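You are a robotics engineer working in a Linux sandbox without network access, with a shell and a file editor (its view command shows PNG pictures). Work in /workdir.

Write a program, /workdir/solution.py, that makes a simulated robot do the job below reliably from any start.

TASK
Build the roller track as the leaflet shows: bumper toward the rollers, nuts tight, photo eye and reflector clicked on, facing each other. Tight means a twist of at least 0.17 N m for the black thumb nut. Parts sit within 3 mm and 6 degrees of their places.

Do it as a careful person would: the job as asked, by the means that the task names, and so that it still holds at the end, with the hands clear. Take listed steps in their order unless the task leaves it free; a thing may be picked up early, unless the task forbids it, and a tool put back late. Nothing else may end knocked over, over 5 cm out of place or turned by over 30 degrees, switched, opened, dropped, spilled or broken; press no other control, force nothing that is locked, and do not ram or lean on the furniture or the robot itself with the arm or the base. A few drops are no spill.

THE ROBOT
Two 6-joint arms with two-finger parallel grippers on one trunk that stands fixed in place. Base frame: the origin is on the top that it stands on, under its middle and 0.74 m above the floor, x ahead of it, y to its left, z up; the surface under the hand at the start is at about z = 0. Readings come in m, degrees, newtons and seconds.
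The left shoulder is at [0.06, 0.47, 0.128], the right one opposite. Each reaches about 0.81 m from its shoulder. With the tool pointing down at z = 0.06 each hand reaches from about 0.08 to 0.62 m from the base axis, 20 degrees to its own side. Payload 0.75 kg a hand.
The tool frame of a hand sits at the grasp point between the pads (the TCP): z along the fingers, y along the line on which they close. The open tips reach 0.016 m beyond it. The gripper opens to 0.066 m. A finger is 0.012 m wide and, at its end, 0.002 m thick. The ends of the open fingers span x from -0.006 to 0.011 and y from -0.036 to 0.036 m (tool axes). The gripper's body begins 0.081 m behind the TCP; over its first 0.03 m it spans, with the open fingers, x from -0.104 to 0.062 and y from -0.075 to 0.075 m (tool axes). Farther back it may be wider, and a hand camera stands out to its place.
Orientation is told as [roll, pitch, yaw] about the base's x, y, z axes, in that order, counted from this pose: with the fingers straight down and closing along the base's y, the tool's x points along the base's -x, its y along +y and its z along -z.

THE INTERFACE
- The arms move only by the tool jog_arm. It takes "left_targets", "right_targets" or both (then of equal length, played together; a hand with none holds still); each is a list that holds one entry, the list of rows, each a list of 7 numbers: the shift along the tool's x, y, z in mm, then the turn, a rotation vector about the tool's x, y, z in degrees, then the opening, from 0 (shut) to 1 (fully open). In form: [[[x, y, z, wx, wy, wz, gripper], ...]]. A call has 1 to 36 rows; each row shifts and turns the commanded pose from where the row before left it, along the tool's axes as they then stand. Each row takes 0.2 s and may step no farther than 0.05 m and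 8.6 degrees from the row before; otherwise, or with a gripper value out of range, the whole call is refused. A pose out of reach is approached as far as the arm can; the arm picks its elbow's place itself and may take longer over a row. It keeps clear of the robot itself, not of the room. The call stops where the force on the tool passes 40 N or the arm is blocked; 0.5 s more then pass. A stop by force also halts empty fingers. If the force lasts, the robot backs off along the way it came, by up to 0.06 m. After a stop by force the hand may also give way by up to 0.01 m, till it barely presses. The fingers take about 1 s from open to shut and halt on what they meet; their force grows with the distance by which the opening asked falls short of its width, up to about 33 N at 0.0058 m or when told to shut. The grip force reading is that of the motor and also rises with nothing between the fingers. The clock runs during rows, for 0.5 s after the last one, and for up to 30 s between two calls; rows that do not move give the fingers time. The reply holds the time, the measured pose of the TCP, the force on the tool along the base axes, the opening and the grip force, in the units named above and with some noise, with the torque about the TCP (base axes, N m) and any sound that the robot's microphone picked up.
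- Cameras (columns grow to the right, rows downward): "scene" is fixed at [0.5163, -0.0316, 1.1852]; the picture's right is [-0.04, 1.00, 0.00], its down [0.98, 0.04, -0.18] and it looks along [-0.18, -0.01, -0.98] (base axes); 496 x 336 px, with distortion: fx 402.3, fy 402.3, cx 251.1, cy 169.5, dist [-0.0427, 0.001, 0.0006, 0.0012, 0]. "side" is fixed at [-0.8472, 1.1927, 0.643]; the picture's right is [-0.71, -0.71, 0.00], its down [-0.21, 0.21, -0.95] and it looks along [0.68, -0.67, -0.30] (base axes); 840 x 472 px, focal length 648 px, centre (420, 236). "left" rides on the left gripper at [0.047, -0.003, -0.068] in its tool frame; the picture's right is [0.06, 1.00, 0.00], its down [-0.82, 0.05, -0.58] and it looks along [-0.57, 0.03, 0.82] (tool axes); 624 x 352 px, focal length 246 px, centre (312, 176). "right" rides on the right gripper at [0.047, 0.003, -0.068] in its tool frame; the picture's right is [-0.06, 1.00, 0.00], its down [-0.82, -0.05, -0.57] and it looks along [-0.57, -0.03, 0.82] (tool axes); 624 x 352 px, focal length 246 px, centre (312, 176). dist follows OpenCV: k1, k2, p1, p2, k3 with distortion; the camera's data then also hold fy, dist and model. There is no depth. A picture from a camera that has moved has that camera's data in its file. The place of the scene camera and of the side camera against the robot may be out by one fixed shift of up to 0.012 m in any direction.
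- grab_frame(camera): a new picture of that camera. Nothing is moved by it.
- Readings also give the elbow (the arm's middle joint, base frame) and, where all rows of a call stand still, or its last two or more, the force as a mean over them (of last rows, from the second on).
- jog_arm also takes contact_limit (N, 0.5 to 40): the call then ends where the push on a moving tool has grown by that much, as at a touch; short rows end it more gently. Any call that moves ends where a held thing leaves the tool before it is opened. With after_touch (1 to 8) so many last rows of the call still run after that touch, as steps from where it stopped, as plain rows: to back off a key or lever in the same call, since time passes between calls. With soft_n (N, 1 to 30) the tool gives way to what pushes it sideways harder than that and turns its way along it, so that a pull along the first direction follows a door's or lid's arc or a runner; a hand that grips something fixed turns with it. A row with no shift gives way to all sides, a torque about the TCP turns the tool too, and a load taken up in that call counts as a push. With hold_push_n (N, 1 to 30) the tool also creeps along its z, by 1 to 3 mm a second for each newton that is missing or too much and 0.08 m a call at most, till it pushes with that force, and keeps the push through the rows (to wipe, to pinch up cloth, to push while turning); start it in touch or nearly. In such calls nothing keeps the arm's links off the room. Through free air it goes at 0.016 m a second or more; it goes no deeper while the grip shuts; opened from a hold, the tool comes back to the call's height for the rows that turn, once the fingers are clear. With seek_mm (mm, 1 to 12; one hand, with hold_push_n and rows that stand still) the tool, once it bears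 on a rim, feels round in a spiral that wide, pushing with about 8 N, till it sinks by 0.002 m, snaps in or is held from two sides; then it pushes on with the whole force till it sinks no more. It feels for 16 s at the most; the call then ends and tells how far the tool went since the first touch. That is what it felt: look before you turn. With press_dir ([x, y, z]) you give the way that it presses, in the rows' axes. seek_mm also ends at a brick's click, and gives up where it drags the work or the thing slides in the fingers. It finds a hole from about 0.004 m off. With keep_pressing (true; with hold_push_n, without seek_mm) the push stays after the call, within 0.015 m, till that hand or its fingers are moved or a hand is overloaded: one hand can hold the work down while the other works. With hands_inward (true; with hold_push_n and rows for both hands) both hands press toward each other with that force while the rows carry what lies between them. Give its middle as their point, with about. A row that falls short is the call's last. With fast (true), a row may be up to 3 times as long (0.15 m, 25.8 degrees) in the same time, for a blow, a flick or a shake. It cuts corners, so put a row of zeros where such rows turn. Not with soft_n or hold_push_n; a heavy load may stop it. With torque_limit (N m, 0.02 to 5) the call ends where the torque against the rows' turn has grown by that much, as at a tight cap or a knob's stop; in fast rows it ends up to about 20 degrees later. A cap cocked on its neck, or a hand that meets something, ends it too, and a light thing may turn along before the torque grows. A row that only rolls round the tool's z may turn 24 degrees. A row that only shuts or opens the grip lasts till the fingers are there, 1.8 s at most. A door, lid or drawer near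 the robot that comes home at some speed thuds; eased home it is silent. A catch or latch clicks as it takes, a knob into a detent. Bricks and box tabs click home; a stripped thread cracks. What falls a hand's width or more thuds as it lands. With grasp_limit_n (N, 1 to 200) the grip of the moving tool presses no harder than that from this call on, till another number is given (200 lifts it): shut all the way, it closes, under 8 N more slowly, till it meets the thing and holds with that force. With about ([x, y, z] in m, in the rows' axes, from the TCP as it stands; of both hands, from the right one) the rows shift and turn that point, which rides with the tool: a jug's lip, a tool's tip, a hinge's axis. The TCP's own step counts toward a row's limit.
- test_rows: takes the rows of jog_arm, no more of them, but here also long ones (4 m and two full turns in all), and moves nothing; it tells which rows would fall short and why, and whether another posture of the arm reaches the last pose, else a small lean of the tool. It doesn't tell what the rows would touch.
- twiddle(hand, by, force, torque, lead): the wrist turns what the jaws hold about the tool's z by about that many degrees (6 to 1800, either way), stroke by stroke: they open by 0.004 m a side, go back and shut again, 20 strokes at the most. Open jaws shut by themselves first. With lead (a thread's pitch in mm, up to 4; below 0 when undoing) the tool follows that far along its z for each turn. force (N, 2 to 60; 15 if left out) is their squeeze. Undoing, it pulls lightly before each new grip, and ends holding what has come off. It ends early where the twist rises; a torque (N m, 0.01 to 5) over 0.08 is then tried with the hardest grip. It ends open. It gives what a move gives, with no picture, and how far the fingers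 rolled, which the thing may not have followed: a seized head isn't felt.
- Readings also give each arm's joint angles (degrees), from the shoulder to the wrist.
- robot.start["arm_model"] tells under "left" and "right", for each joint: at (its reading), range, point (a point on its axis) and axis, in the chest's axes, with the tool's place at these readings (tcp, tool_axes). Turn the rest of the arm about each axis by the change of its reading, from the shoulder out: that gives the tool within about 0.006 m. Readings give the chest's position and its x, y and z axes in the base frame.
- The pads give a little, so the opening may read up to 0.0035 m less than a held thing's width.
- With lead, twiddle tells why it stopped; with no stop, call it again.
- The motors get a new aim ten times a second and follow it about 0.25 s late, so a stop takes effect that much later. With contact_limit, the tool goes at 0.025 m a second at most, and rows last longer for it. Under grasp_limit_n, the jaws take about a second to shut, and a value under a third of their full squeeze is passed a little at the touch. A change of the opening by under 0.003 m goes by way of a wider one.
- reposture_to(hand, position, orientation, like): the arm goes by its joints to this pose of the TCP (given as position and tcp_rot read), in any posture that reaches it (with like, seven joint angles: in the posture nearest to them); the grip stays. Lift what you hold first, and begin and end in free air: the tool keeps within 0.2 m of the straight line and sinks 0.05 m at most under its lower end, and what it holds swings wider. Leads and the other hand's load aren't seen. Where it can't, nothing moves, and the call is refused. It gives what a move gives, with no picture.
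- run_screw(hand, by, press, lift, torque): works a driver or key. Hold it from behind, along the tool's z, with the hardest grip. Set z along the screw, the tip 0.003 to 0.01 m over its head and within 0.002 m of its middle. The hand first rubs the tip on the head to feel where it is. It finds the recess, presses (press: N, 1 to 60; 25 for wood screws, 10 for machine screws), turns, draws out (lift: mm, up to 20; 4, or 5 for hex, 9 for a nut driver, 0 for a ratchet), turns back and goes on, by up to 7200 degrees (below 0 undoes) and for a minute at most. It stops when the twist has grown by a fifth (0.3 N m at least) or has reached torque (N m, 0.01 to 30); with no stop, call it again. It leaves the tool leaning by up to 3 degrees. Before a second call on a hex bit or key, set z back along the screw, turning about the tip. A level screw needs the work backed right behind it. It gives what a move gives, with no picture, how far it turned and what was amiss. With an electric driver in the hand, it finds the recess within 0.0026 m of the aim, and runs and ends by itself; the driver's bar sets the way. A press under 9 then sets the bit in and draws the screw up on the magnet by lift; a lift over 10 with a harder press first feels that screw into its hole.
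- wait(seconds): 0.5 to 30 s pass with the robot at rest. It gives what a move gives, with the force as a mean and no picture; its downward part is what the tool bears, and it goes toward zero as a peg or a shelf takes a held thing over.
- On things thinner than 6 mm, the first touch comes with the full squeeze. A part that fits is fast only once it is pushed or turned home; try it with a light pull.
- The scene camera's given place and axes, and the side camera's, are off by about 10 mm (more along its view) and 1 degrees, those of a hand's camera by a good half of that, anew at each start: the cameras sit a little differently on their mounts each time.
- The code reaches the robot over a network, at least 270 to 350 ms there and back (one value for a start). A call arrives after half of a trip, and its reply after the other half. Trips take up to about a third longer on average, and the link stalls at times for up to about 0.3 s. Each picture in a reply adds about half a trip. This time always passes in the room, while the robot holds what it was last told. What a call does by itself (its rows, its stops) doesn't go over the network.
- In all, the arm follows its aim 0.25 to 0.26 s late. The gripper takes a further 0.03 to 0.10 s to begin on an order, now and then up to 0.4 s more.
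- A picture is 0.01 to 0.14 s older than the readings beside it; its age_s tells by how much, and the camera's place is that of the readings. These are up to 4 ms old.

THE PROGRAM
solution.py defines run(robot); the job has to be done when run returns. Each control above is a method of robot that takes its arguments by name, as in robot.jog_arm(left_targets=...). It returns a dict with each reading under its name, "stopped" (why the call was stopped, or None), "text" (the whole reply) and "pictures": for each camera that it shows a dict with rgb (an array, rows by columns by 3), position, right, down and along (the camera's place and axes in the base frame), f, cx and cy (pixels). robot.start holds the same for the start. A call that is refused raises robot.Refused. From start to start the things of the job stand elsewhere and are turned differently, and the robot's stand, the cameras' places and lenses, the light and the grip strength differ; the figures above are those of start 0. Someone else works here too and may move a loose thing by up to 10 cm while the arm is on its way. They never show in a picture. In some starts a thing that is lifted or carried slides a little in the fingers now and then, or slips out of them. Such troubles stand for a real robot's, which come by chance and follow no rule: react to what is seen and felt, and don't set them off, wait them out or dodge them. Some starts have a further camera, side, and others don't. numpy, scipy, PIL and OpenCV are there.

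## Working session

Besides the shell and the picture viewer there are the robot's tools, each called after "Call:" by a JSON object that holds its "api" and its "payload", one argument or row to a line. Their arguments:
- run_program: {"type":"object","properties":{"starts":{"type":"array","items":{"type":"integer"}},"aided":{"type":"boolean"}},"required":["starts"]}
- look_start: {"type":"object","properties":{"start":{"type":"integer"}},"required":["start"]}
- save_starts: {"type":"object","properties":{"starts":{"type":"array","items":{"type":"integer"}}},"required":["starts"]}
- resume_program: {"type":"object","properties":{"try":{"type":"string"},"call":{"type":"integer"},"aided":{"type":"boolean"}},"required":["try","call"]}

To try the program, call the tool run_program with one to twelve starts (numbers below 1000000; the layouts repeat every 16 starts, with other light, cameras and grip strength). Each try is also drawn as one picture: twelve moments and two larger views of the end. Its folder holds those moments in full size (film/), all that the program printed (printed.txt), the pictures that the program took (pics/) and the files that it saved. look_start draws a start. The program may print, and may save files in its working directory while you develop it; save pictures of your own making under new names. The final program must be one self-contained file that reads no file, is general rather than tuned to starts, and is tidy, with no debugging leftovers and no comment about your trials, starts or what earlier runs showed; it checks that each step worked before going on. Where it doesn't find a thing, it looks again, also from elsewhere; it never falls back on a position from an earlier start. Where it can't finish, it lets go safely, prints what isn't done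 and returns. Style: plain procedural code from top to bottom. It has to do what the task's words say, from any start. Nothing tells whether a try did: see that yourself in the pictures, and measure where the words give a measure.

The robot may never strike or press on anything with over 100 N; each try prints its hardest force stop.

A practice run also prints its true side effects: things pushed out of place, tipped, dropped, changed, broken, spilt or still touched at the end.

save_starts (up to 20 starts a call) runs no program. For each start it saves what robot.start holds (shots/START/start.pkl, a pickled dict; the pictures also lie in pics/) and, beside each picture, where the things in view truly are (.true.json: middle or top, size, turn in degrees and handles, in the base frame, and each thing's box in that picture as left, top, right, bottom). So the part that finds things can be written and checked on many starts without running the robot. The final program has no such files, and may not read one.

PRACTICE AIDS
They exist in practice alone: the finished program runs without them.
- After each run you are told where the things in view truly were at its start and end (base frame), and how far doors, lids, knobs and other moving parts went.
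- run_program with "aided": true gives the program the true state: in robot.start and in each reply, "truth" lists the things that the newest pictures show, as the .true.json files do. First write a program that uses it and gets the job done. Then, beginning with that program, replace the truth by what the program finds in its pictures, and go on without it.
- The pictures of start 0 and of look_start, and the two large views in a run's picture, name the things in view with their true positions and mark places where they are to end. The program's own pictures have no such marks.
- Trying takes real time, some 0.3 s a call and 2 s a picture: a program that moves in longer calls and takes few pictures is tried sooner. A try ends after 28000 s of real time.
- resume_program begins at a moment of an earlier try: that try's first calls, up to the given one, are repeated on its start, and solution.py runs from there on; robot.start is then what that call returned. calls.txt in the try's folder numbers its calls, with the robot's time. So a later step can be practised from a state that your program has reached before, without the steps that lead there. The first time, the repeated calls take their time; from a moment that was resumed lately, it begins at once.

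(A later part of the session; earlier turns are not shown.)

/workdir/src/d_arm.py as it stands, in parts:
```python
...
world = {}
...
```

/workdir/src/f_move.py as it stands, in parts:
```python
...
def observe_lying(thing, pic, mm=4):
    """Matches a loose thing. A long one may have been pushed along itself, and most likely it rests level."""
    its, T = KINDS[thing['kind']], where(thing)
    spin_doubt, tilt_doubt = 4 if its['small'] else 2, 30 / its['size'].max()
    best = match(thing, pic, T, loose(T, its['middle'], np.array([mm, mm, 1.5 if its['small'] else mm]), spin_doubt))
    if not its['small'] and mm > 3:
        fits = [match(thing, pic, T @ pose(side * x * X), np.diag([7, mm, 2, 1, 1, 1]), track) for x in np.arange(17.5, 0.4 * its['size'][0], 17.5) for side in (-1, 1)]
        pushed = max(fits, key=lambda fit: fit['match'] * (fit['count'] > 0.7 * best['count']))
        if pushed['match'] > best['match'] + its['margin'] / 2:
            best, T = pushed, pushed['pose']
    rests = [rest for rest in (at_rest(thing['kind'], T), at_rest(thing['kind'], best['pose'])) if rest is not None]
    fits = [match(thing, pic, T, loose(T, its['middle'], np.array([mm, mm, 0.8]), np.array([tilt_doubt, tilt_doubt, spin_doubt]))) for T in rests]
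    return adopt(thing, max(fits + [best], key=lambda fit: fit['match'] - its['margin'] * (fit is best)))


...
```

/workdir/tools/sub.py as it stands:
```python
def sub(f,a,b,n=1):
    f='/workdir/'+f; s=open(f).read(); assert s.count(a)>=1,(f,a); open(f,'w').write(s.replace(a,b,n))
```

```bash
cd /workdir && cat src/h_work.py
```

```text
# ---------------------------------------------------------------- taking, handing over and putting down

def set_grip(hand, opening, **options):
    return play(hand, [arms[hand]['aim']], opening, **options)


def let_go(hand, opening):
    """Opens the fingers and draws them back."""
    set_grip(hand, opening)
    follow(hand, [tool(hand) @ pose(-25 * Z), within_reach(hand, shifted(tool(hand) @ pose(-35 * Z), 15 * Z))], mm=15)


def close_on(way):
    """From a little short of a grip, moves in and closes the fingers unless they are blocked. Gives by how much they miss the thing's width, or 0."""
    hand, thing = way['hand'], way['thing']
    grip = where(thing) @ way['grip']
    earlier = sum(norm(T[:3, 3] - grip[:3, 3]) < 30 for T in world['bad_grips'])
    world['bad_grips'].append(grip)
    follow(hand, [grip @ pose(-35 * Z), grip @ pose(-19 * Z)], way['opening'], 15)
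    hold_at(hand, grip @ pose(-19 * Z), min(1.5, (way['opening'] - way['width']) / 6), 2.5, 16 * Z)
    follow(hand, [grip], mm=8, free=False)
    if 1.5 < carry(tool(hand), 16 * Z)[2] - carry(grip, 16 * Z)[2] < 4:
        follow(hand, [shifted(grip, -1 * Z)], free=False)
    log('at grip', unstep(inv(grip) @ tool(hand)))
    if (inv(tool(hand)) @ grip)[2, 3] < 4 + earlier:
        set_grip(hand, 0, grasp_limit_n=200)
    off = arms[hand]['opening'] - way['width']
    log('closed', arms[hand]['opening'], way['width'])
    if not -4 < off < 1:
        let_go(hand, way['opening'])
        return off
    world['bad_grips'].pop()
    hand_over(thing, hand)
    squared = step(unstep(thing['pose'] @ way['grip']) * [1, 0, 1, 0, 1, 0]) @ inv(way['grip'])
    thing.update(pose=squared, anchor=squared, width=way['width'], k=way['k'])
    return 0


def look_closely(hand, thing, grip):
    """Looks at a loose thing and its neighbours from a little short of a grip, and from farther off if it does not show."""
    views = [within_reach(hand, where(thing) @ grip @ pose((x, 0, z))) for x, z in ((25, -55), (0, -55), (25, -35), (0, -35), (-20, -45))]
    view = max(views, key=lambda T: min(10, clearance(T, gripper(0, 56), obstacles())))
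    park(other(hand))
    travel(hand, view, 56)
    pic = look(hand)
    if not observe_lying(thing, pic):
        pic = look_at(hand, middle(thing), 190, 40)
        if not (pic and observe_lying(thing, pic, 6)):
            miss(thing)
        travel(hand, view, 56)
        pic = look(hand)
        observe_lying(thing, pic, 2)
    for near in world['things']:
        if near is not thing and near['on'] == 'table' and norm(carry(where(near), KINDS[near['kind']]['cloud']) - view[:3, 3]).min() < 75:
            observe(near, pic, 3, 1.5)


def take(way):
    """Picks a thing up as planned. Does not, and tells so, if a close look calls for a new plan."""
    hand, thing = way['hand'], way['thing']
    before = middle(thing)
    look_closely(hand, thing, way['grip'])
    shift = middle(thing) - before
    thing.update(near=thing['near'] + shift * [1, 1, 0], sure=norm(shift) < 8 or not KINDS[thing['kind']]['small'])
    now = hold(thing, hand, way['k'], obstacles(thing))
    log('hold', now['cost'], now['opening'], shift)
    if norm(shift) > 15 or not thing['sure'] or now['cost'] > way['cost'] + 1:
        return False
    thing['home'] = where(thing)
    off = close_on(now)
    if off:
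        thing.update(sure=not KINDS[thing['kind']]['small'], empties=thing['empties'] + (off < 0))
        if thing['empties'] > 1:
            miss(thing)
        raise Setback(f"the fingers missed the {thing['kind']}")
    follow(hand, [shifted(tool(hand), 15 * Z), within_reach(hand, shifted(tool(hand), 55 * Z))], mm=15)
    return True


def pass_across(way):
    """Gives the held thing to the other hand."""
    giver, thing, then = way['hand'], way['thing'], way['then']
    taker = other(giver)
    park(taker)
    travel(giver, way['meeting'] @ inv(thing['pose']))
    observe_held(thing, look(giver))
    travel(taker, where(thing) @ then['grip'] @ pose(-100 * Z), 56)
    follow(taker, [where(thing) @ then['grip'] @ pose(-45 * Z)], mm=25)
    passed = observe(thing, look(taker), 2, 1) and not close_on(then)
    if passed:
        let_go(giver, way['width'] + 20)
    thing['pose'] = thing['anchor']
    empty = giver if passed else taker
    follow(empty, [tool(empty) @ pose(-50 * Z)])
    park(empty)
    if not passed:
        thing['jams'] += 1
        raise Setback(f"the other hand did not get the {thing['kind']}")


def set_down(thing, spots):
    """Puts a held thing down at the first of these spots that its hand can reach."""
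    hand, points = thing['on'], obstacles()
    for spot in spots:
        _, end, opening = plan_place(hand, thing, inv(thing['pose']), thing['width'], spot, points, 25)
        if end is not None:
            park(other(hand))
            travel(hand, shifted(end, 25 * Z) @ inv(thing['pose']))
            observe_held(thing, look(hand))
            follow(hand, [shifted(end, height * Z) @ inv(thing['pose']) for height in (15, -3)], mm=5, free=False)
            thing.update(on='table', pose=end, jams=0)
            return let_go(hand, opening)
    raise Setback(f"the {thing['kind']} cannot be put down")


def put_away(thing):
    """Puts a held thing down: where it came from, else flat on a free spot, else as it hangs in the fingers."""
    home = [] if near_bed(carry(thing['home'], KINDS[thing['kind']]['middle']), 10) else [thing['home']]
    set_down(thing, home + sorted(free_spots(thing, FACES), key=lambda spot: -round(spot[2, 2])) + free_spots(thing, [spin(Y, 180) @ thing['pose']]))


def fetch(name, place):
    """Gets a part into a grip that suits its place. One that lies on the bed comes first."""
    for _ in range(6):
        things = list(filter(None, map(held, HANDS)))
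        if not things and (world['lost'] is not None or not loose_parts(name)):
            search_table(name)
        things = things or [t for t in loose_parts(name) if near_bed(middle(t), 10)] or loose_parts(name)
        if not things:
            raise Setback(f'no {name} was found')
        for thing in things:
            if not thing['sure']:
                inspect(thing)
        way = things[0]['jams'] < 2 and plan(things, world['bed'] @ place)
        if not way:
            if things[0]['on'] in HANDS:
                put_away(things[0])
            world['bad_grips'] = []
            lose(things[0], 'has to be looked at and taken anew')
        thing = way['thing']
        log('PLAN', name, way['hand'], way['cost'], 'then' in way, 'spot' in way, middle(thing), 'lean', angle((where(thing) @ way['grip'])[:3, 2], -Z), 'x', way['grip'][0, 3])
        if thing['on'] in HANDS or take(way):
            if 'then' in way:
                pass_across(way)
            if 'spot' not in way:
                return thing
            set_down(thing, [way['spot']])
    raise Setback(f'the {name} could not be brought into the right grip')


# ---------------------------------------------------------------- fitting

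def above(thing, end, height, aside=(0, 0, 0)):
    """The tool's pose that holds a thing this high over its place on the bed."""
    return world['bed'] @ shifted(end, height * Z + aside) @ inv(thing['pose'])


def gaps(thing, end):
    """How far a thing's two key points are from their places, in the bed's axes."""
    keys = KINDS[thing['kind']]['keys']
    return carry(inv(world['bed']) @ where(thing), keys) - carry(end, keys)


def sight_both(thing, hands):
    """Matches the bed and a held thing to a picture from each of these hands."""
    for hand in hands:
        pic = look(hand)
        sight_bed(pic)
        observe_held(thing, pic)


def confirm_bed(pic, free_hand):
    """Matches the bed to a picture. If it is not where it was, looks for it nearby, from higher up, and then everywhere."""
    doubted = world.pop('doubted', False)
    for mm in (0, 5):
        unsettle_bed(mm)
        fit = sight_bed(pic)
        if doubted or fit['count'] < 200 or fit['match'] > 0.3:
            return
    world['doubted'] = True
    unsettle_bed(10)
    pic = look_at(free_hand, world['bed'][:3, 3], 270)
    if not (pic and sight_bed(pic)['match'] > 0.35):
        find_bed(free_hand)
    raise Setback('the bed had to be found anew')


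def bring_over(thing, end):
    """Carries a thing to above its place, by way of a pose from which the bed is in plain view."""
    hand, its = thing['on'], KINDS[thing['kind']]
    height = max(its['rims'][0] + 30, 80 - carry(end, its['cloud'])[:, 2].min())
    aside = unit(carry(inv(world['bed']), SHOULDER[hand]) - end[:3, 3]) * [30, 30, 0]
    park(other(hand))
    travel(hand, above(thing, end, height, aside))
    pic = look(hand)
    confirm_bed(pic, other(hand))
    observe_held(thing, pic)
    follow(hand, [above(thing, end, height), above(thing, end, its['rims'][0] + 7)], mm=20)


def post_watcher(thing):
    """Brings the free hand to where it sees a held thing from the side of the fingers. Gives that hand in a list, if there is room."""
    holder, hand, target = thing['on'], other(thing['on']), middle(thing)
    wrist = links(holder, joints_for(holder, tool(holder)))[3]
    points = np.vstack([carry(tool(holder), gripper_cloud(thing['width'])), carry(wrist, cloud(cylinder(0, 0, 50, -300, 30), 12))])
    points = np.vstack([obstacles(), points, points - 35 * Z])
    for distance in (230, 270, 310):
        view = viewpoint(hand, target - 15 * Z, distance, aside_for(hand, target, tool(holder)[:3, 1]), 55, points)
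        if view is not None:
            travel(hand, view, 66)
            return [hand]
    return []


def feel_in(thing, end, rim, hands):
    """Lowers a thing past a rim, with a small spiral if it comes to rest there. Tells whether it went in."""
    spiral = [0.2 * t * np.array([np.cos(t), np.sin(t), 0]) for t in np.linspace(0, 6 * np.pi, 30)]
    for asides in ([], spiral):
        follow(thing['on'], [above(thing, end, rim - 7, aside) for aside in asides + [0 * Z]], mm=4, free=False)
        sight_both(thing, hands)
        log('wiggled' if asides else 'down', rim, gaps(thing, end).ravel())
        heights = gaps(thing, end)[:, 2]
        if heights.max() < rim - 3 and np.ptp(heights) < 3.5:
            return True
    return False


def thread_in(thing, end):
    """Aims a thing and lowers it until it has started into its place. The other hand watches where one view is not enough."""
    hand, its = thing['on'], KINDS[thing['kind']]
    hands = [hand]
    for attempt in range(3):
        if hands == [hand] and (attempt or thing['kind'] == 'end stop'):
            hands += post_watcher(thing)
        sight_both(thing, hands)
        hold_at(hand, above(thing, end, its['rims'][0] + 4), 0.6, 2, carry(thing['pose'], its['keys']))
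        log('hover', hands, gaps(thing, end).ravel())
        if all(feel_in(thing, end, rim, hands) for rim in its['rims']):
            return
        unsettle_bed(1)
        follow(hand, [shifted(tool(hand), (its['rims'][0] + 7 - gaps(thing, end)[:, 2].min()) * Z)], mm=5, free=False)
    thing['jams'] += 1
    raise Setback(f"the {thing['kind']} does not go in")


def clicked():
    return world['heard'].rfind('snap') > world['heard'].rfind('pop')


def put(thing, place):
    """Fits a held thing and lets go of it. A nut is left on its thread, the photo eye and the reflector are pushed on until they snap."""
    hand, name = thing['on'], thing['kind']
    cost, end, opening = plan_place(hand, thing, inv(thing['pose']), thing['width'], world['bed'] @ place, obstacles())
    if end is None:
        thing['jams'] += 2
        raise Setback(f'the {name} has turned in the fingers')
    end = inv(world['bed']) @ end
    log('place', cost, opening, 'lean', angle(above(thing, end, 0)[:3, 2], -Z))
    seat, world['heard'] = shifted(end, THREAD * (name == 'nut') * Z), ''
    bring_over(thing, end)
    thread_in(thing, end)
    for push in range(2, 15 if name in CLICKING else 3, 2):
        if not clicked():
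            follow(hand, [above(thing, seat, -push)], mm=5, free=False)
            log('seated', push, gaps(thing, end).ravel(), arms[hand]['force'])
    if not clicked() and np.abs(gaps(thing, seat)).max() > 5:
        thing['jams'] += 1
        raise Setback(f'the {name} does not go home')
    thing.update(on='bed', pose=seat, place=place, fitter=hand, jams=0)
    let_go(hand, opening)
    park(other(hand))


def sits(thing, seat):
    """Whether a thing is as near to its seat as it can only be when it has gone in."""
    off, turn = gaps(thing, seat), unstep(inv(seat) @ thing['pose'])[3:]
    log('result', off.ravel(), turn)
    if 'roller' in thing['kind']:
        return np.abs(off).max() < 5
    return np.abs(off).max() < 3 and (norm(turn[:2]) < 10 if thing['kind'] == 'nut' else norm(turn) < 5)


def check_seat(thing):
    """Looks at a fitted thing, from up to three sides, until it is seen to sit. If it does not, it counts as loose again."""
    hand, seat, seen, its = thing['fitter'], thing['pose'], None, KINDS[thing['kind']]
    bar, across = thing['kind'] in ('strip', 'rail', 'end stop'), aside_for(hand, middle(thing), where(thing)[:3, 1])
    unsettle_bed(0.5)
    for aside in (across, across + 40, across - 40) if bar else (None, 40, -60):
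        pic = look(hand) if aside is None else look_at(hand, middle(thing), 230 if bar else 190, aside, 40 if bar else 7)
        if pic:
            sight_bed(pic)
            near, far = (match(thing, pic, where(thing), loose(where(thing), its['middle'], *spread)) for spread in ((1.5, 1), (6, 4)))
            if adopt(thing, near if near['match'] > max(far['match'] - its['margin'], its['faint']) else far):
                fits, seen, thing['pose'] = sits(thing, seat), where(thing), seat
                if fits and (clicked() or thing['kind'] not in CLICKING):
                    thing['fitter'] = None
                    return
    if seen is None:
        lose(thing, 'is not to be seen in its place')
    thing.update(on='table', pose=seen, place=None)
    raise Setback(f"the {thing['kind']} does not sit in its place")


# ---------------------------------------------------------------- tightening

THREAD = 6.0   # a nut starts on its thread this far above its seat, and sinks 1 mm a turn


def over_nut(hand, nut, roll, aside=0.0):
    """The pose with the fingertips at a nut's rim and the wrist at this roll. The tool leans only if it must, to reach."""
    T = pose(where(nut)[:3, 3] + 19.5 * Z, 180 * Y)
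    short = within_reach(hand, T)[:3, 3] - T[:3, 3]
    T = turned(T, np.degrees(np.cross(Z, short) / 212), carry(T, 12 * Z))
    return T @ spin(Z, roll - joints_for(hand, T)[5]) @ pose(-aside * X)


def plan_strokes(nut):
    """The hand that turns a nut best, and the wrist's rolls between which it stays clear of what stands near."""
    ways, rolls = [], np.arange(-150, 151, 10)
    for hand in HANDS:
        poses = [over_nut(hand, nut, roll) for roll in rolls]
        marks = ''.join(' o'[int(clearance(T, gripper(0, 66), world['fixtures']) > 12)] for T in poses)
        arc = max(marks.split(' '), key=len)
        cost = angle(poses[15][:3, 2], -Z) + min(strain(hand, poses[15]), 9) + 30 / (len(arc) + 0.1)
        ways.append((cost, hand, rolls[marks.index(arc)], rolls[marks.index(arc) + len(arc) - 1]))
    return min(ways)[1:]


def roll_to(hand, roll, **options):
    """Turns the wrist alone."""
    by = roll - joints_for(hand, tool(hand))[5]
    count = int(abs(by) / 22) + 1
    return play(hand, [arms[hand]['aim'] @ spin(Z, by * (k + 1) / count) for k in range(count)], **options)


def nut_gap(hand, nut, turned_by):
    """How high a nut stands over its seat: as its turns tell, unless a picture clearly says otherwise."""
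    gap = max(gaps(nut, nut['place'])[0, 2] - turned_by / 360, 0)
    nut['pose'] = shifted(nut['place'], gap * Z)
    unsettle_bed(0.5)
    pic = look(hand)
    confirm_bed(pic, hand)
    if observe(nut, pic, (0.5, 0.5, 1.2), 0.5):
        log('NUT', gap, gaps(nut, nut['place'])[0])
        gap = np.clip(gap, *(gaps(nut, nut['place'])[0, 2] + np.array([-1.3, 1.3])))
    nut['pose'] = shifted(nut['place'], max(gap, 0) * Z)
    return gap


def grip_nut(hand, nut, T, force):
    hold_at(hand, T, 0.7, 1.5, 12 * Z)
    set_grip(hand, 0, grasp_limit_n=force)
    if not 19 < arms[hand]['opening'] < 27:
        nut['fitter'] = hand
        raise Setback('the fingers missed the nut')


def run_down(hand, nut, first, last):
    """Runs a nut down to near its seat in long strokes, with a grip so light that it slips if the nut gets there."""
    gap = nut_gap(hand, nut, 0)
    for _ in range(3000 // (last - first)):
        if gap < 0.45:
            break
        arc = min(last - first, 360 * (gap - 0.2))
        grip_nut(hand, nut, over_nut(hand, nut, first), 12)
        reply = roll_to(hand, first + arc, torque_limit=0.12)
        log('ROLLED', arc, reply[hand + '_moment'][2], arms[hand]['opening'], gaps(dict(nut, on=hand, pose=pose(19.5 * Z)), nut['place'])[0])
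        set_grip(hand, 36)
        roll_to(hand, first)
        gap = nut_gap(hand, nut, arc)
        if reply['stopped']:
            break


def risen(twists):
    """Whether the twist has risen well above the 0.17 N m that make a nut tight."""
    return twists[-1] >= 0.28 or np.sum(np.array(twists) > 0.21) >= 4


def wrench(hand, nut, first, last, gently):
    """One stroke with a hard grip, in short steps. Gives how far it turned until the nut held against it, else None."""
    roll_to(hand, first)
    roll, twists = first + 10, [0]
    idle = np.clip(follow(hand, [over_nut(hand, nut, roll, 2)])[hand + '_moment'][2], 0, 0.15)
    grip_nut(hand, nut, over_nut(hand, nut, roll, 2), 200)
    while roll < last and not risen(twists):
        roll += 8 if twists[-1] > 0.08 or (gently and len(twists) < 6) else 20
        twists.append(follow(hand, [over_nut(hand, nut, roll, 2)], free=False)[hand + '_moment'][2] - idle)
    log('HARD', idle, np.array(twists), arms[hand]['opening'], arms[hand]['force'], gaps(dict(nut, on=hand, pose=pose((2, 0, 19.5))), nut['place'])[0])
    gripped, by = arms[hand]['opening'] > 19, roll - first - 10
    set_grip(hand, 36)
    return by if nut_gap(hand, nut, by) < 2 and gripped and risen(twists) else None


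def tighten(nut):
    """Runs a nut down and turns it hard. It is tight when it holds against one stroke, and at once against the next."""
    hand, first, last = plan_strokes(nut)
    log('STROKES', hand, first, last)
    if last - first < 60:
        raise Setback('there is no room to turn the nut')
    park(other(hand))
    travel(hand, within_reach(hand, shifted(over_nut(hand, nut, first), 30 * Z)), 40)
    run_down(hand, nut, first, last)
    first, last = np.clip((first + last) // 2 + np.array([-80, 80]), first, last - 20)
    now = None
    for _ in range(3 + 1000 // (last - first)):
        before, now = now, wrench(hand, nut, first, last, gently=now is not None)
        if before and now and now <= 40:
            return let_go(hand, 40)
    raise Setback('the nut does not come tight')


# ---------------------------------------------------------------- the job

def draw_back():
    """After a setback: lifts low hands out of the work, with empty fingers a little opened."""
    unsettle_bed(1.5)
    for hand in sorted(HANDS, key=lambda hand: held(hand) is not None):
        if tool(hand)[2, 3] < 115:
            if not held(hand):
                set_grip(hand, max(arms[hand]['opening'] + 6, 66 * arms[hand]['grip']))
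            follow(hand, [shifted(tool(hand), 20 * Z), within_reach(hand, shifted(tool(hand), (140 - tool(hand)[2, 3]) * Z))], mm=12)


def persist(what, action, *arguments):
    """Does a step, and takes it up again after a setback. Tells whether it got done."""
    for attempt in range(10):
        try:
            if attempt:
                draw_back()
            action(*arguments)
            return True
        except (Setback, world['robot'].Refused) as why:
            print(f'{what}: {why}')
    return False


def fitted_at(place):
    return next((thing for thing in world['things'] if thing.get('place') is place), None)


def install(name, place):
    if world['overview'].get('place') is not place:
        world['overview'] = dict(overview(), place=place)
    if not fitted_at(place):
        put(fetch(name, place), place)
    if fitted_at(place)['fitter']:
        check_seat(fitted_at(place))
    if name == 'nut':
        tighten(fitted_at(place))


def stand_clear():
    for thing in list(filter(None, map(held, HANDS))):
        put_away(thing)
    for hand in HANDS:
        park(hand)


def run(robot):
    begin(robot)
    steps = []
    undone = [] if persist('find the bed', calibrate) else ['everything, as the bed was not found']
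    for group in places() if not undone else ():
        hand = 'right' if 'roller' in group[0][0] else 'left'
        group.sort(key=lambda part: -norm((world['bed'] @ part[1])[:3, 3] - SHOULDER[hand]))
        steps += [(f'fit the {name}', install, name, place) for name, place in group]
    while steps and persist(*steps[0]):
        steps.pop(0)
    undone += [what for what, *_ in steps]
    persist('take the hands away', stand_clear)
    print('Not done: ' + '; '.join(undone) if undone else 'The roller track is built.')
```

```bash
cd /workdir && cat dev/hook.py dev/full.py dev/mock.py tools/smoke.py tools/mk.py dev/sv.py dev/det.py
```

```text
import pickle,time,sys,traceback,os
np.set_printoptions(precision=2,suppress=True,linewidth=200)
_LOG=open('log.txt','w',buffering=1)
_S=dict(n=0,pics=0,t=0,cur=None)
_print=print
def log(*a): _print(f"[{_S['n']} {_S['t']:.0f}s]",*a,file=_LOG)
def down(x,y,z,yaw=0,pitch=0): return pose((x,y,z),(0,0,yaw))@pose(turn=(0,180+pitch,0))
def truth(name):
    return [t for t in world['truth'] if name in t['name']]
class _R:
    def __init__(s,r): s.r=r; s.start=r.start; s.Refused=r.Refused
    def __getattr__(s,k):
        f=getattr(s.r,k)
        def g(**a):
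            if _S['t']>_S.get('limit',1e9): raise Exception('dev time limit')
            r=f(**a); _S['n']+=1; _S['t']=r.get('time',_S['t'])
            if 'truth' in r: world['truth']=r['truth']['things'] if isinstance(r['truth'],dict) else r['truth']
            if k=='grab_frame':
                _flush(); _S['pics']+=1; p=r['pictures'][a['camera']]; _S['raw']=p
            elif k!='test_rows':
                h=a.get('hand') or ('left' if 'left_targets' in a else 'right')
                extra=[l for l in r['text'].split('\n') if not l.startswith(('left_','right_','time','chest')) and 'joints allow' not in l]
                if extra or _S.get('verbose'): log('  >',k,{x:v for x,v in a.items() if 'targets' not in x},'F',r[h+'_ft_force'],'M',r[h+'_moment'],'open',r[h+'_opening'],r[h+'_gripper_force'],' / '.join(extra))
            return r
        return g
def _flush():
    c=_S['cur']
    if c: pickle.dump(c,open(f"p{c['no']:03d}.pkl",'wb'))
    _S['cur']=None
_look0=look
def look(hand):
    pic=_look0(hand); _S['cur']=dict(no=_S['pics'],call=_S['n'],raw=_S['raw'],hand=hand,pose=pic['pose'],mount=arms[hand]['mount'],opening=arms[hand]['opening'],fits=[]); return pic
_hunt0=hunt
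def hunt(pic,shape,T,spread,others=(),**k):
    t=time.process_time(); f=_hunt0(pic,shape,T,spread,others,**k)
    name=([n for n,v in globals().items() if v is shape]+['BED'])[0]
    if _S['cur']: _S['cur']['fits'].append(dict(name=name,prior=inv(pic['pose'])@T,view=inv(pic['pose'])@f['pose'],spread=spread,match=f['match'],others=[(carry(inv(pic['pose']),c),p@pic['pose']) for c,p in others] if name=='ROLLER' else ()))
    log(f"  p{_S['pics']} {name} m{f['match']:.2f} n{f['count']}",unstep(inv(T)@f['pose']),'sd',np.sqrt(np.diag(np.linalg.inv(f['told']+1e-4*np.eye(6)))).round(1),f"{time.process_time()-t:.1f}s"); return f
def checkpoint(name):
    pickle.dump((arms,{k:v for k,v in world.items() if k!='robot'},_S['n']),open(f'ck_{name}.pkl','wb')); log('CHECKPOINT',name)
def restore(robot,f):
    a,w,n=pickle.load(open('/workdir/runs/'+f,'rb')); arms.update(a); world.update(w,robot=robot); _S['n']=n
def dev(f):
    def run(robot):
        t=robot.start.get('truth')
        if t: world['truth']=t['things'] if isinstance(t,dict) else t
        try: f(_R(robot))
        except Exception: log(traceback.format_exc()); _print(traceback.format_exc()[-150:])
        _flush()
    return run
def view(hand,target,d,yaw,lean):
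    T=down(0,0,0,yaw,35-lean); T[:3,3]=np.array(target)-T[:3,:3]@(MOUNT[hand][:3,3]+MOUNT[hand][:3,2]*d); return T
def tpose(t,dz=0): return pose(np.array(t['centre'])*1000+[0,0,dz],(0,0,t['yaw']))
def wspread(T,mm,deg):
    R=T[:3,:3].T; S=np.zeros((6,6)); S[:3,:3]=R*mm; S[3:,3:]=R*deg; return S

_play0=play
_MV=open('moves.txt','w')
def play(hand,aims,grip=None,**o):
    a=arms[hand]; before=joints(hand,a['read']); a0=joints(hand,a['aim']); sag=a['sag'].copy(); who=sys._getframe(1).f_code.co_name+'<'+sys._getframe(2).f_code.co_name
    try: return _play0(hand,aims,grip,**o)
    finally: _print(_S['n'],_S['t'],hand,who,len(aims),int(held(hand) is not None),*np.r_[before,a0,joints(hand,aims[-1]),joints(hand,a['read']),sag,a['force']].round(3),file=_MV,flush=True)
_hold0=hold_at
def hold_at(hand,T,mm,high,points):
    n=_S['n']
    try: _hold0(hand,T,mm,high,points)
    finally:
        off=np.reshape(carry(tool(hand),points)-carry(T,points),(-1,3)); log('  hold_at',_S['n']-n,off[norm(off[:,:2]).argmax()].round(1))
def _true(thing):
    tr=world.get('truth') or []; b=[t for t in tr if 'bed' in t['name']]
    if b: _S['tbed']=pose(np.array(b[0]['centre'])*[1000,1000,0],b[0]['yaw']*Z)@pose(-13.5*X)
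    c=[t for t in tr if thing['kind'].split()[-1] in t['name'] and thing['kind'].split()[0] in t['name']]
    if not c or 'tbed' not in _S: return ''
    m=carry(inv(world['bed']),middle(thing)); B=pose(_S['tbed'][:3,3],heading(world['bed'][:3,0])*Z) if abs((heading(world['bed'][:3,0])-heading(_S['tbed'][:3,0])+180)%360-180)<1 else _S['tbed']
    t=min(c,key=lambda t:norm(carry(inv(B),np.array(t['centre'])*1000)-m)); d=carry(inv(B),np.array(t['centre'])*1000)-m
    return f"TRUE-est {d.round(1)} yaw {(t['yaw']-heading(B[:3,0])+180)%360-180:.0f} tilt {t['tilt']}" if norm(d)<45 else ''
_log0=log
def log(*a):
    if a[0] in ('hover','down','wiggled','result','NUT','HARD','hold','place','seated'):
        l=sys._getframe(1).f_locals; a+=(_true(l.get('thing') or l.get('nut')),)
    _log0(*a)
_S['limit']=3300
def print(*a): log('PRINT',*a)
_persist=persist
def persist(what,*a):
    log('=====',what,f'cpu {time.process_time():.0f}')
    try: r=_persist(what,*a)
    except Exception as e:
        if 'dev time' in str(e): raise
        log('CRASH',traceback.format_exc()); r=False
    _S['step']=_S.get('step',0)+1
    if not r:
        log('FAILED',what); _S['fails']=_S.get('fails',0)+1
        if _S['fails']>2 or 'bed' in what or 'strip' in what: return False
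        _persist('clear',lambda:(draw_back(),stand_clear()))
    checkpoint(f"{_S['step']:02d}"); return True
run=dev(run)
# kinematic dry run of the whole job on a detected layout: python dev/mock.py START..
exec(open('/workdir/dev/sv.py').read())
def sag_and_slack(h,a): return np.zeros(6),np.full(6,1e-3)
def learn_lag(*a): pass
class M:
    class Refused(Exception): pass
    t=0
    def reply(s,stop=None):
        r=dict(stopped=stop,text='heard: snap' if any(held(h) and held(h)['kind'] in CLICKING and 'place' not in held(h) and over_bed(middle(held(h))*[1,1,1]-unit((middle(held(h))-world['bed'][:3,3])*[1,1,0])*35) and where(held(h))[2,3]<35 for h in HANDS) else '')
        for h in HANDS:
            T=s.T[h]; r[h+'_position']=T[:3,3]/1000; r[h+'_tcp_rot']=Rotation.from_matrix(T[:3,:3]*[-1,1,-1]).as_euler('xyz',degrees=True); r[h+'_opening']=s.o[h]/1000; r[h+'_ft_force']=[0,0,0]; r[h+'_moment']=[0,0,.4*(s.o[h]<30)]
        return r
    def jog_arm(s,**a):
        h='left' if 'left_targets' in a else 'right'; rows=a[h+'_targets'][0]; s.t+=len(rows)*.2+.9
        for r in rows:
            assert norm(np.array(r[:3]))<=50 and (norm(np.array(r[3:6]))<=8.6 or norm(np.array(r[3:5]))<.01 and abs(r[5])<=24),r
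            s.T[h]=s.T[h]@step(np.array(r[:6])); s.o[h]=r[6]*66 if r[6]>0 else s.w[h]
            j=joints(h,s.T[h])
            if j[2]<5 or abs(j[5])>172 or abs(j[3])>110 or j[4]>128: s.bad.append(f"{h[0]}{j.round()}")
            if len(s.hit)<1 and s.T[h][2,3]>60:
                c=clearance(s.T[h],gripper(0,66),world['fixtures'],-99)
                if c<3: s.hit.append(f"{c:.0f}@{s.T[h][:3,3].round()}")
        return s.reply()
    def twiddle(s,**a): return s.reply('x')
_c=close_on; _p=persist
def close_on(way): world['robot'].w[way['hand']]=way['width']; return _c(way)
def look(h): world['robot'].t+=.6; return dict(hand=h)
def observe(*a): return True
def observe_held(*a): return True
def sight_bed(p): return dict(match=1,count=999)
def observe_lying(*a): return True
def find_pegs(*a): pass
def inspect(t): t['sure']=True
_w=post_watcher
def post_watcher(t): r=_w(t); O.append('W'+str(len(r))); return r
def calibrate(): pass
def begin(r): pass
_g=grip_nut
def grip_nut(h,*a): world['robot'].w[h]=23; _g(h,*a)
def log(*a):
    if a[0]=='PLAN': O.append(f"{a[1][:3]}:{a[2][0]}{a[3]:.1f}{'H'*a[4]}{'R'*a[5]}/{a[8]:.0f}")
    if a[0]=='place': O[-1]+=f"/{a[4]:.0f}"
    if a[0]=='STROKES': O.append(f"{a[1][0]}{a[2]}..{a[3]}")
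def persist(*a):
    R.bad=[]; R.hit=[]; r=_p(*a)
    if R.bad or R.hit: O.append(f"<{len(R.bad)} {R.bad[:1]} {R.hit}>")
    return r
for s in sys.argv[1:]:
    P,D=loadsv(s); world.update(things=pickle.load(open(f'/tmp/things{s}.pkl','rb')),heard='',lost=None,misses=[],surveys=0,errors=np.zeros(33),pegs=[],strays=set(),bad_grips=[]); world['fixtures']=fixtures()
    for t in world['things']: t.update(sure=True,jams=0,empties=0)
    world['bare']=cv2.erode((suits('table',plan_view(P))>.5).astype(np.uint8),np.ones((7,7)))>0
    R=M(); R.T={h:arms[h]['read'] for h in HANDS}; R.o=dict(left=66,right=66); R.w={}; world['robot']=R; O=[]
    for h in HANDS: arms[h].update(sag=np.zeros(6),slack=np.ones(6),lag_doubt=np.eye(18)*.01); lose_aim(h)
    t=time.process_time(); run(R); print(s,f"cpu {time.process_time()-t:.0f} sim {R.t:.0f}",' '.join(O),flush=True)
# runs solution.py for a few calls on a stub robot, to catch slips in the wrappers
import os,pickle,runpy,numpy as np
os.environ['OPENBLAS_NUM_THREADS']='1'
os.makedirs('/tmp/smoke_start0',exist_ok=True); os.chdir('/tmp/smoke_start0')
st=pickle.load(open('/workdir/shots/0/start.pkl','rb')); st.pop('truth',None)
class R:
    start=st; n=0
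    class Refused(Exception): pass
    def jog_arm(s,**a):
        s.n+=1
        if s.n>6: raise SystemExit('smoke ok')
        return dict(st,stopped=None,text='')
    def grab_frame(s,camera): return dict(pictures=st['pictures'],text='',time=1)
runpy.run_path('/workdir/solution.py')['run'](R())
# mk.py experiment.py : solution.py = src/* + dev/hook.py + experiment
import glob,sys
s=''.join(open(f).read() for f in sorted(glob.glob('/workdir/src/*.py')))
if len(sys.argv)>1: s+='\n\n'+open('/workdir/dev/hook.py').read()+'\n\n'+''.join(open(f).read() for f in sys.argv[1:])
compile(s,'solution.py','exec'); open('/workdir/solution.py','w').write(s)
exec(open('/workdir/tools/dv.py').read())
def loadsv(s):
    d=glob.glob(f'/workdir/runs/018_start{s}/survey.pkl')
    if d:
        d=d[0]; D=pickle.load(open(d,'rb')); a,w,n=pickle.load(open(d.replace('survey.pkl','ck_survey.pkl'),'rb')); arms.update(a); world.update(w)
        P=[]
        for p in D['pics']:
            q=prepare(dict(rgb=p['rgb'],f=p['f'],cx=p['centre'][0]+.5,cy=p['centre'][1]+.5,right=[1,0,0],along=[0,0,1],position=[0,0,0])); q.update(p); q['fingers']=[solid(c)['solids'][0] for c,_ in q['fingers']]; P.append(q)
        for h,k in zip(HANDS,(0,-8)):
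            for q in (P[:len(P)//2] if h=='left' else P[len(P)//2:]): q.setdefault('hand',h)
        for h in HANDS: arms[h]['table']=table_tint([q for q in P if q['hand']==h][:2])
        return P,D
    d=sorted(glob.glob(f'/workdir/runs/*_start{s}/ck_01.pkl'))[-1]; a,w,n=pickle.load(open(d,'rb')); arms.update(a); world.update(w); run=d.split('/')[3]; P=[]
    end=[int(l[1:].split()[0]) for l in open(d.replace('ck_01.pkl','log.txt')) if 'stock rail' in l][0]
    for f in sorted(glob.glob(d.replace('ck_01.pkl','p0[0-3]*.pkl'))):
        if n<pickle.load(open(f,'rb'))['call']<=end: P.append(loadp(run,f[-7:-4]))
    settint(run)
    return P,None
exec(open('/workdir/dev/sv.py').read())
def log(*a): O.append(a[1][:3]+" "+" ".join(a[2:][-4:]).replace("0.","."))
for s in sys.argv[1:]:
    P,D=loadsv(s); t=time.process_time(); world.update(things=[],misses=[],bare=False,pegs=[],strays=set(),bad_grips=[],surveys=1); O=[]; take_stock(P)
    odd=[(t['kind'],t['pose'][2,:3].round(1).tolist()) for t in world['things'] if 'roller' not in t['kind'] and t['pose'][2,2]<.97]
    print(s,int(s)%16,len(P),f'{time.process_time()-t:.0f}s',[n for n in KINDS if missing(n)],odd,'\n    ',', '.join(O),flush=True)
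    pickle.dump(world['things'],open(f'/tmp/things{s}.pkl','wb'))
```

```bash
cd /workdir && cat tools/dv.py; ls runs; du -sh runs; df -h . | tail -1; free -m
```

```text
import os; os.environ['OPENBLAS_NUM_THREADS']='1'
import glob,pickle,sys,time,json
import numpy as np, cv2
np.set_printoptions(precision=2,suppress=True,linewidth=170)
for _f in sorted(glob.glob('/workdir/src/*.py')): exec(compile(open(_f).read(),_f,'exec'))
def draw(pic,items,s=2,gamma=0.7,others=()):
    im=cv2.resize((255*(pic['rgb']/255.)**gamma).astype(np.uint8),None,fx=s,fy=s,interpolation=cv2.INTER_CUBIC)
    for it in items:
        shape,T=it[:2]; col=it[2] if len(it)>2 else (255,0,0)
        f=outline(pic,shape,T,others)
        if len(f)==0: continue
        for p in project(pic,carry(inv(pic['pose'])@T,f[:,:3])):
            cv2.circle(im,tuple(int(v) for v in ((p+.5)*s-.5)*16),int(8*max(1,s/2)),col,-1,cv2.LINE_AA,4)
    return im
def label(im,t): cv2.putText(im,str(t),(4,14),0,0.5,(255,255,0),1); return im
def sheet(f,ims,c):
    h=max(i.shape[0] for i in ims); w=max(i.shape[1] for i in ims)
    W=np.zeros((h*((len(ims)+c-1)//c),w*c,3),np.uint8)
    for k,i in enumerate(ims): W[k//c*h:k//c*h+i.shape[0],k%c*w:k%c*w+i.shape[1]]=i
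    cv2.imwrite(f,W[:,:,::-1])
MOUNT0={h:frame(np.array([s*.0600,.9982,0]),np.array([-.574,s*.0345,.818]),[47,-s*3,-68]) for h,s in(('left',1),('right',-1))}
def rpy(a): return Rotation.from_euler('xyz',a,degrees=True).as_matrix()@np.diag([-1.,1,-1])
def stpose(st,h):
    T=np.eye(4); T[:3,:3]=rpy(st[h+'_tcp_rot']); T[:3,3]=np.array(st[h+'_position'])*1000; return T
def load(f):
    L=pickle.load(open(f,'rb')); P=[]; M={}
    for l in L:
        p=prepare(l['pic']); p.update(cam=l['cam'],tag=l['tag'],st=l['st'],truth=l.get('truth')); P.append(p)
        h=l['cam']
        if h in MOUNT0:
            p['opening']=l['st'][h+'_opening']*1000
            if h not in M:
                p['pose']=MOUNT0[h]
                b=max((track(p,finger_edges(p['opening']),pose((0,0,z)),np.diag([4,3,3,.4,.4,.4])) for z in(-10,-5,0,5,10)),key=lambda f:f['match'])
                M[h]=inv(b['pose'])@MOUNT0[h]; print(h,'mount',unstep(b['pose']),b['match'])
            p['mount']=M[h]; p['tool']=p['read']@inv(MOUNT0[h]); p['pose']=p['tool']@M[h]
            p['fingers']=moved(fingers(p['opening']),inv(M[h]))['solids']
    return P
def wspread(T,centre,mm,deg):
    "spread in shape frame for world-axis shifts and turns about centre"
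    R=T[:3,:3].T; c=carry(inv(T),centre); S=np.zeros((6,6)); S[:3,:3]=R*mm; S[3:,3:]=R*deg; S[:3,3:]=np.radians(np.cross(c,S[3:,3:].T)).T; return S
def shapefit(make,P0,pics,Ts,fixed=(),iters=4,reach=(3,2,2,1.5,1.5,1.5),others=None,sig=3):
    "joint fit of shape parameters and per-picture poses"
    p=dict(P0); K=[k for k in p if k not in fixed]; Ts=list(Ts)
    for it in range(iters):
        S=make(p); dS=[make(dict(p,**{k:p[k]+.002})) for k in K]
        H=np.zeros((len(K)+6*len(pics),)*2); g=np.zeros(len(H)); ms=[]
        for j,pic in enumerate(pics):
            f=outline(pic,S,Ts[j],others[j] if others else (),gap=1.5); px,n,mv=linearise(pic,Ts[j],f); way,cl=nearest_edges(pic,px,n,reach[it]); Jp=np.einsum('ni,nij->nj',n,mv)
            eye=carry(inv(Ts[j]),pic['pose'][:3,3])
            def allpts(S):
                o=[np.vstack(S['edges'])[:,:6]]
                for a,b,r in S['tubes']:
                    ax=unit(b-a); out=eye-a-ax*((eye-a)@ax); near=min(.9,r/norm(out))
                    for s in(-1,1):
                        rim=r*(near*unit(out)+s*np.sqrt(1-near**2)*np.cross(ax,unit(out))); o.append(edge(a+rim,b+rim,Z,Z)['edges'][0][:,:6])
                return np.vstack(o)
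            A=allpts(S); from scipy.spatial import cKDTree; idx=cKDTree(A).query(f)[1]
            J=np.zeros((len(f),len(H))); J[:,len(K)+6*j:][:,:6]=Jp
            for k,s in enumerate(dS):
                B=allpts(s)
                if len(B)==len(A): J[:,k]=((B-A)[idx,:3]*Jp[:,:3]).sum(1)/.002
            w=cl/(1+(way/(.4*reach[it]))**2)**2; H+=(J.T*w)@J; g+=(J.T*w)@way; ms.append(np.mean(cl*np.exp(-(way/.8)**2)))
        H[range(len(K)),range(len(K))]+=1/sig**2; H+=np.eye(len(H))*1e-3
        d=np.linalg.solve(H,g)
        for k,v in zip(K,d): p[k]+=v
        Ts=[T@step(v) for T,v in zip(Ts,d[len(K):].reshape(-1,6))]
    sd=np.sqrt(np.diag(np.linalg.inv(H)))
    print(' '.join(f'{k}={p[k]:.2f}({s:.2f})' for k,s in zip(K,sd)),np.array(ms))
    return p,Ts
def loadp(run,no):
    d=glob.glob('/workdir/runs/'+run+'*')[0]; r=pickle.load(open(f'{d}/p{int(no):03d}.pkl','rb')); p=prepare(r['raw']); p['no']=no; p['rec']=r
    if 'mount' in r: p.update(pose=r['pose'],hand=r['hand'],fingers=moved(fingers(r['opening']),inv(r['mount']))['solids'])
    return p
def ray(p,u,v): return p['pose'][:3,:3]@np.r_[(np.array([u,v])-p['centre'])/p['f'],1]
def ground(p,u,v,z=0): r=ray(p,u,v); o=p['pose'][:3,3]; return o+r*(z-o[2])/r[2]
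def tri(*obs):
    A=np.zeros((3,3)); b=np.zeros(3)
    for p,u,v in obs: r=unit(ray(p,u,v)); M=np.eye(3)-np.outer(r,r); A+=M; b+=M@p['pose'][:3,3]
    return np.linalg.solve(A,b)
def log(*a): pass
def settint(run):
    P=[loadp(run,k) for k in range(2,9) if glob.glob('/workdir/runs/'+run+f'*/p{k:03d}.pkl')]
    for h in HANDS: arms.setdefault(h,{})['table']=table_tint([p for p in P if p['hand']==h][-3:])
002_start0
003_start0
004_start13
004_start15
004_start3
004_start4
005_start13
005_start4
006_start0
007_start0
008_start0
009_start0
010_start0
011_start0
011_start4
012_start0
013_start0
013_start4
014_start0
015_start0
016_start0
017_start16
017_start17
017_start18
017_start19
017_start20
017_start21
017_start22
017_start23
017_start24
017_start25
017_start26
017_start27
018_start28
018_start29
018_start31
018_start32
018_start36
018_start37
018_start39
018_start41
019_start48
019_start49
019_start50
019_start51
019_start52
019_start53
020_start48
020_start49
020_start50
020_start51
020_start52
020_start53
021_start54
021_start56
021_start58
021_start59
021_start62
021_start66
022_start80
022_start81
022_start82
022_start83
022_start84
022_start85
022_start86
022_start92
022_start93
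022_start95
4.7G	runs
/dev/vda        252G  6.2G   75G   8% /
               total        used        free      shared  buff/cache   available
Mem:            3987         380        3157          13         692        3606
Swap:              0           0           0
```

```bash
cd /workdir && cat > /tmp/e.py <<'EOF'
exec(open('tools/sub.py').read())
sub('src/f_move.py',"""        pushed = max(fits, key=lambda fit: fit['match'] * (fit['count'] > 0.7 * best['count']))
        if pushed['match'] > best['match'] + its['margin'] / 2:
            best, T = pushed, pushed['pose']
""","""        scores = [(fit['match'] + 0.4 * fit['ends']) * (fit['count'] > 0.7 * best['count']) for fit in fits]
        if max(scores) > best['match'] + 0.4 * best['ends'] + 6.5 / its['size'][0]:
            best = fits[np.argmax(scores)]
            T = best['pose']
""")
sub('src/h_work.py',"except (Setback, world['robot'].Refused) as why:","except (Setback, world['robot'].Refused, np.linalg.LinAlgError) as why:")
EOF
python /tmp/e.py; cat /tmp/t4.py; python /tmp/t4.py; (python dev/det.py 32 49 66 51 36 37 54 39 > /tmp/d1.txt 2>&1 &) ; python dev/det.py 56 41 58 59 28 29 62 31 > /tmp/d2.txt 2>&1; sleep 20; cat /tmp/d1.txt /tmp/d2.txt
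```

```text
exec(open('/workdir/dev/insp.py').read())
ims=[]
for run,i in (('022_start82',3),('022_start82',4),('022_start82',7),('022_start93',0)):
    stp,kind,nos=triples(run)[i]
    P,th,spot=setup(run,stp,kind,nos)
    sc,T=recognise(kind,pose(spot*[1,1,0]),LOOKS[kind][-1][-1],P); th['pose']=T; print(run,nos,sc,T[2,:3])
    ims+=crops(run,P,middle(th),240,70)+crops(run,P,middle(th),240,70,lambda p:[(KINDS[kind]['shape'],T)])
sheet('/workdir/v/a.png',ims,6)
022_start82 [188, 189, 190] 0.49797379866666636 [-0.99 -0.01  0.16]
022_start82 [228, 229, 230] 0.4674408136203117 [-0.99 -0.01  0.15]
022_start82 [300, 301, 302] 0.49480112003502513 [-0.99 -0.01  0.16]
022_start93 [167, 168, 169] 0.4581644013592734 [ 1.   -0.02 -0.01]
32 0 20 17s [] [] 
     rai .75 .71 .08 .06, str .52 .52 .10 .08, end .53 .09 .09, ora .50 .49 .05 .04, ste .27 .19 .06 .04, pho .35, nut .63 .63 .54 .54, ref .38 .26 .22
49 1 19 19s [] [] 
     rai .82 .78 .07 .03, str .61 .52 .12 .09, end .58 .11 .07, ora .43 .40 .06 .05, ste .29 .27 .16 .08, pho .54, nut .59 .53 .51 .51, ref .59 .24 .19
66 2 20 19s [] [('photo eye', [-1.0, 0.0, -0.1])] 
     rai .80 .65 .13 .10, str .53 .53 .07 .06, end .54 .16 .02, ora .46 .41 .05 .05, ste .33 .30 .10 .04, pho .39, nut .59 .58 .58 .53, ref .43 .43 .21
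51 3 20 21s [] [('nut', [0.1, 0.6, 0.8])] 
     rai .77 .62 .04 .02, str .63 .60 .16 .11, end .53 .09 .08, ora .52 .49 .05 .05, ste .33 .23 .08 .07, pho .48, nut .65 .65 .65 .62, ref .43 .22 .20
36 4 20 21s [] [] 
     rai .82 .78 .08 .05, str .57 .55 .13 .09, end .39 .32 .05, ora .50 .49 .06 .06, ste .39 .37 .06 .05, pho .48, nut .68 .68 .63 .63, ref .43 .43 .28
37 5 20 22s [] [('nut', [0.0, 1.0, 0.0])] 
     rai .80 .76 .12 .11, str .52 .51 .19 .09, end .59 .08 .05, ora .47 .39 .05 .04, ste .36 .33 .06 .06, pho .54, nut .56 .49 .48 .42, ref .50 .23 .20
54 6 20 23s [] [('reflector', [1.0, 0.0, -0.2])] 
     rai .81 .78 .07 .06, str .58 .55 .08 .06, end .58 .10 .09, ora .43 .42 .05 .04, ste .29 .25 .05 .04, pho .52, nut .62 .58 .58 .54, ref .27 .24 .24
39 7 20 23s [] [] 
     rai .78 .72 .12 .10, str .60 .59 .12 .08, end .57 .20 .02, ora .50 .50 .04 .04, ste .42 .38 .09 .08, pho .53, nut .66 .65 .65 .63, ref .39 .26 .24
56 8 20 18s ['steel roller'] [('reflector', [-0.1, 0.3, 1.0])] 
     rai .79 .74 .22 .10, str .55 .52 .16 .06, end .54 .10 .09, ora .48 .44 .05 .04, ste .31 .08 .06 .06, pho .46, nut .63 .63 .63 .63, ref .36 .17 .16
41 9 20 18s [] [] 
     rai .80 .77 .07 .04, str .58 .54 .06 .06, end .53 .09 .08, ora .49 .42 .05 .04, ste .25 .24 .05 .03, pho .38, nut .60 .60 .60 .59, ref .41 .40 .18
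58 10 20 18s [] [] 
     rai .74 .71 .11 .10, str .50 .48 .11 .11, end .27 .11 .09, ora .50 .46 .06 .05, ste .36 .21 .10 .09, pho .40, nut .71 .67 .67 .67, ref .49 .37 .27
59 11 20 21s [] [] 
     rai .83 .76 .19 .16, str .51 .48 .14 .09, end .55 .11 .09, ora .44 .38 .05 .04, ste .21 .20 .08 .07, pho .39, nut .48 .47 .47 .44, ref .40 .37 .25
28 12 20 22s [] [] 
     rai .78 .76 .07 .04, str .48 .44 .08 .06, end .51 .08 .04, ora .44 .36 .05 .04, ste .22 .15 .05 .04, pho .37 .36, nut .57 .56 .56 .51, ref .40 .20 .17
29 13 20 24s [] [('reflector', [1.0, -0.0, -0.0])] 
     rai .83 .79 .09 .08, str .52 .52 .15 .07, end .55 .09 .08, ora .48 .41 .05 .04, ste .32 .30 .04 .03, pho .49 .47, nut .63 .63 .63 .63, ref .47 .22 .21
62 14 20 23s [] [] 
     rai .74 .67 .15 .07, str .61 .52 .07 .06, end .38 .13 .07, ora .44 .42 .04 .03, ste .28 .21 .08 .06, pho .60 .58, nut .57 .56 .53 .52, ref .51 .51 .17
31 15 20 24s [] [('strip', [0.0, -1.0, -0.0])] 
     rai .84 .75 .09 .05, str .60 .53 .10 .10, end .58 .09 .09, ora .40 .32 .06 .03, ste .25 .22 .06 .05, pho .51 .50, nut .51 .46 .46 .45, ref .61 .25 .23
```

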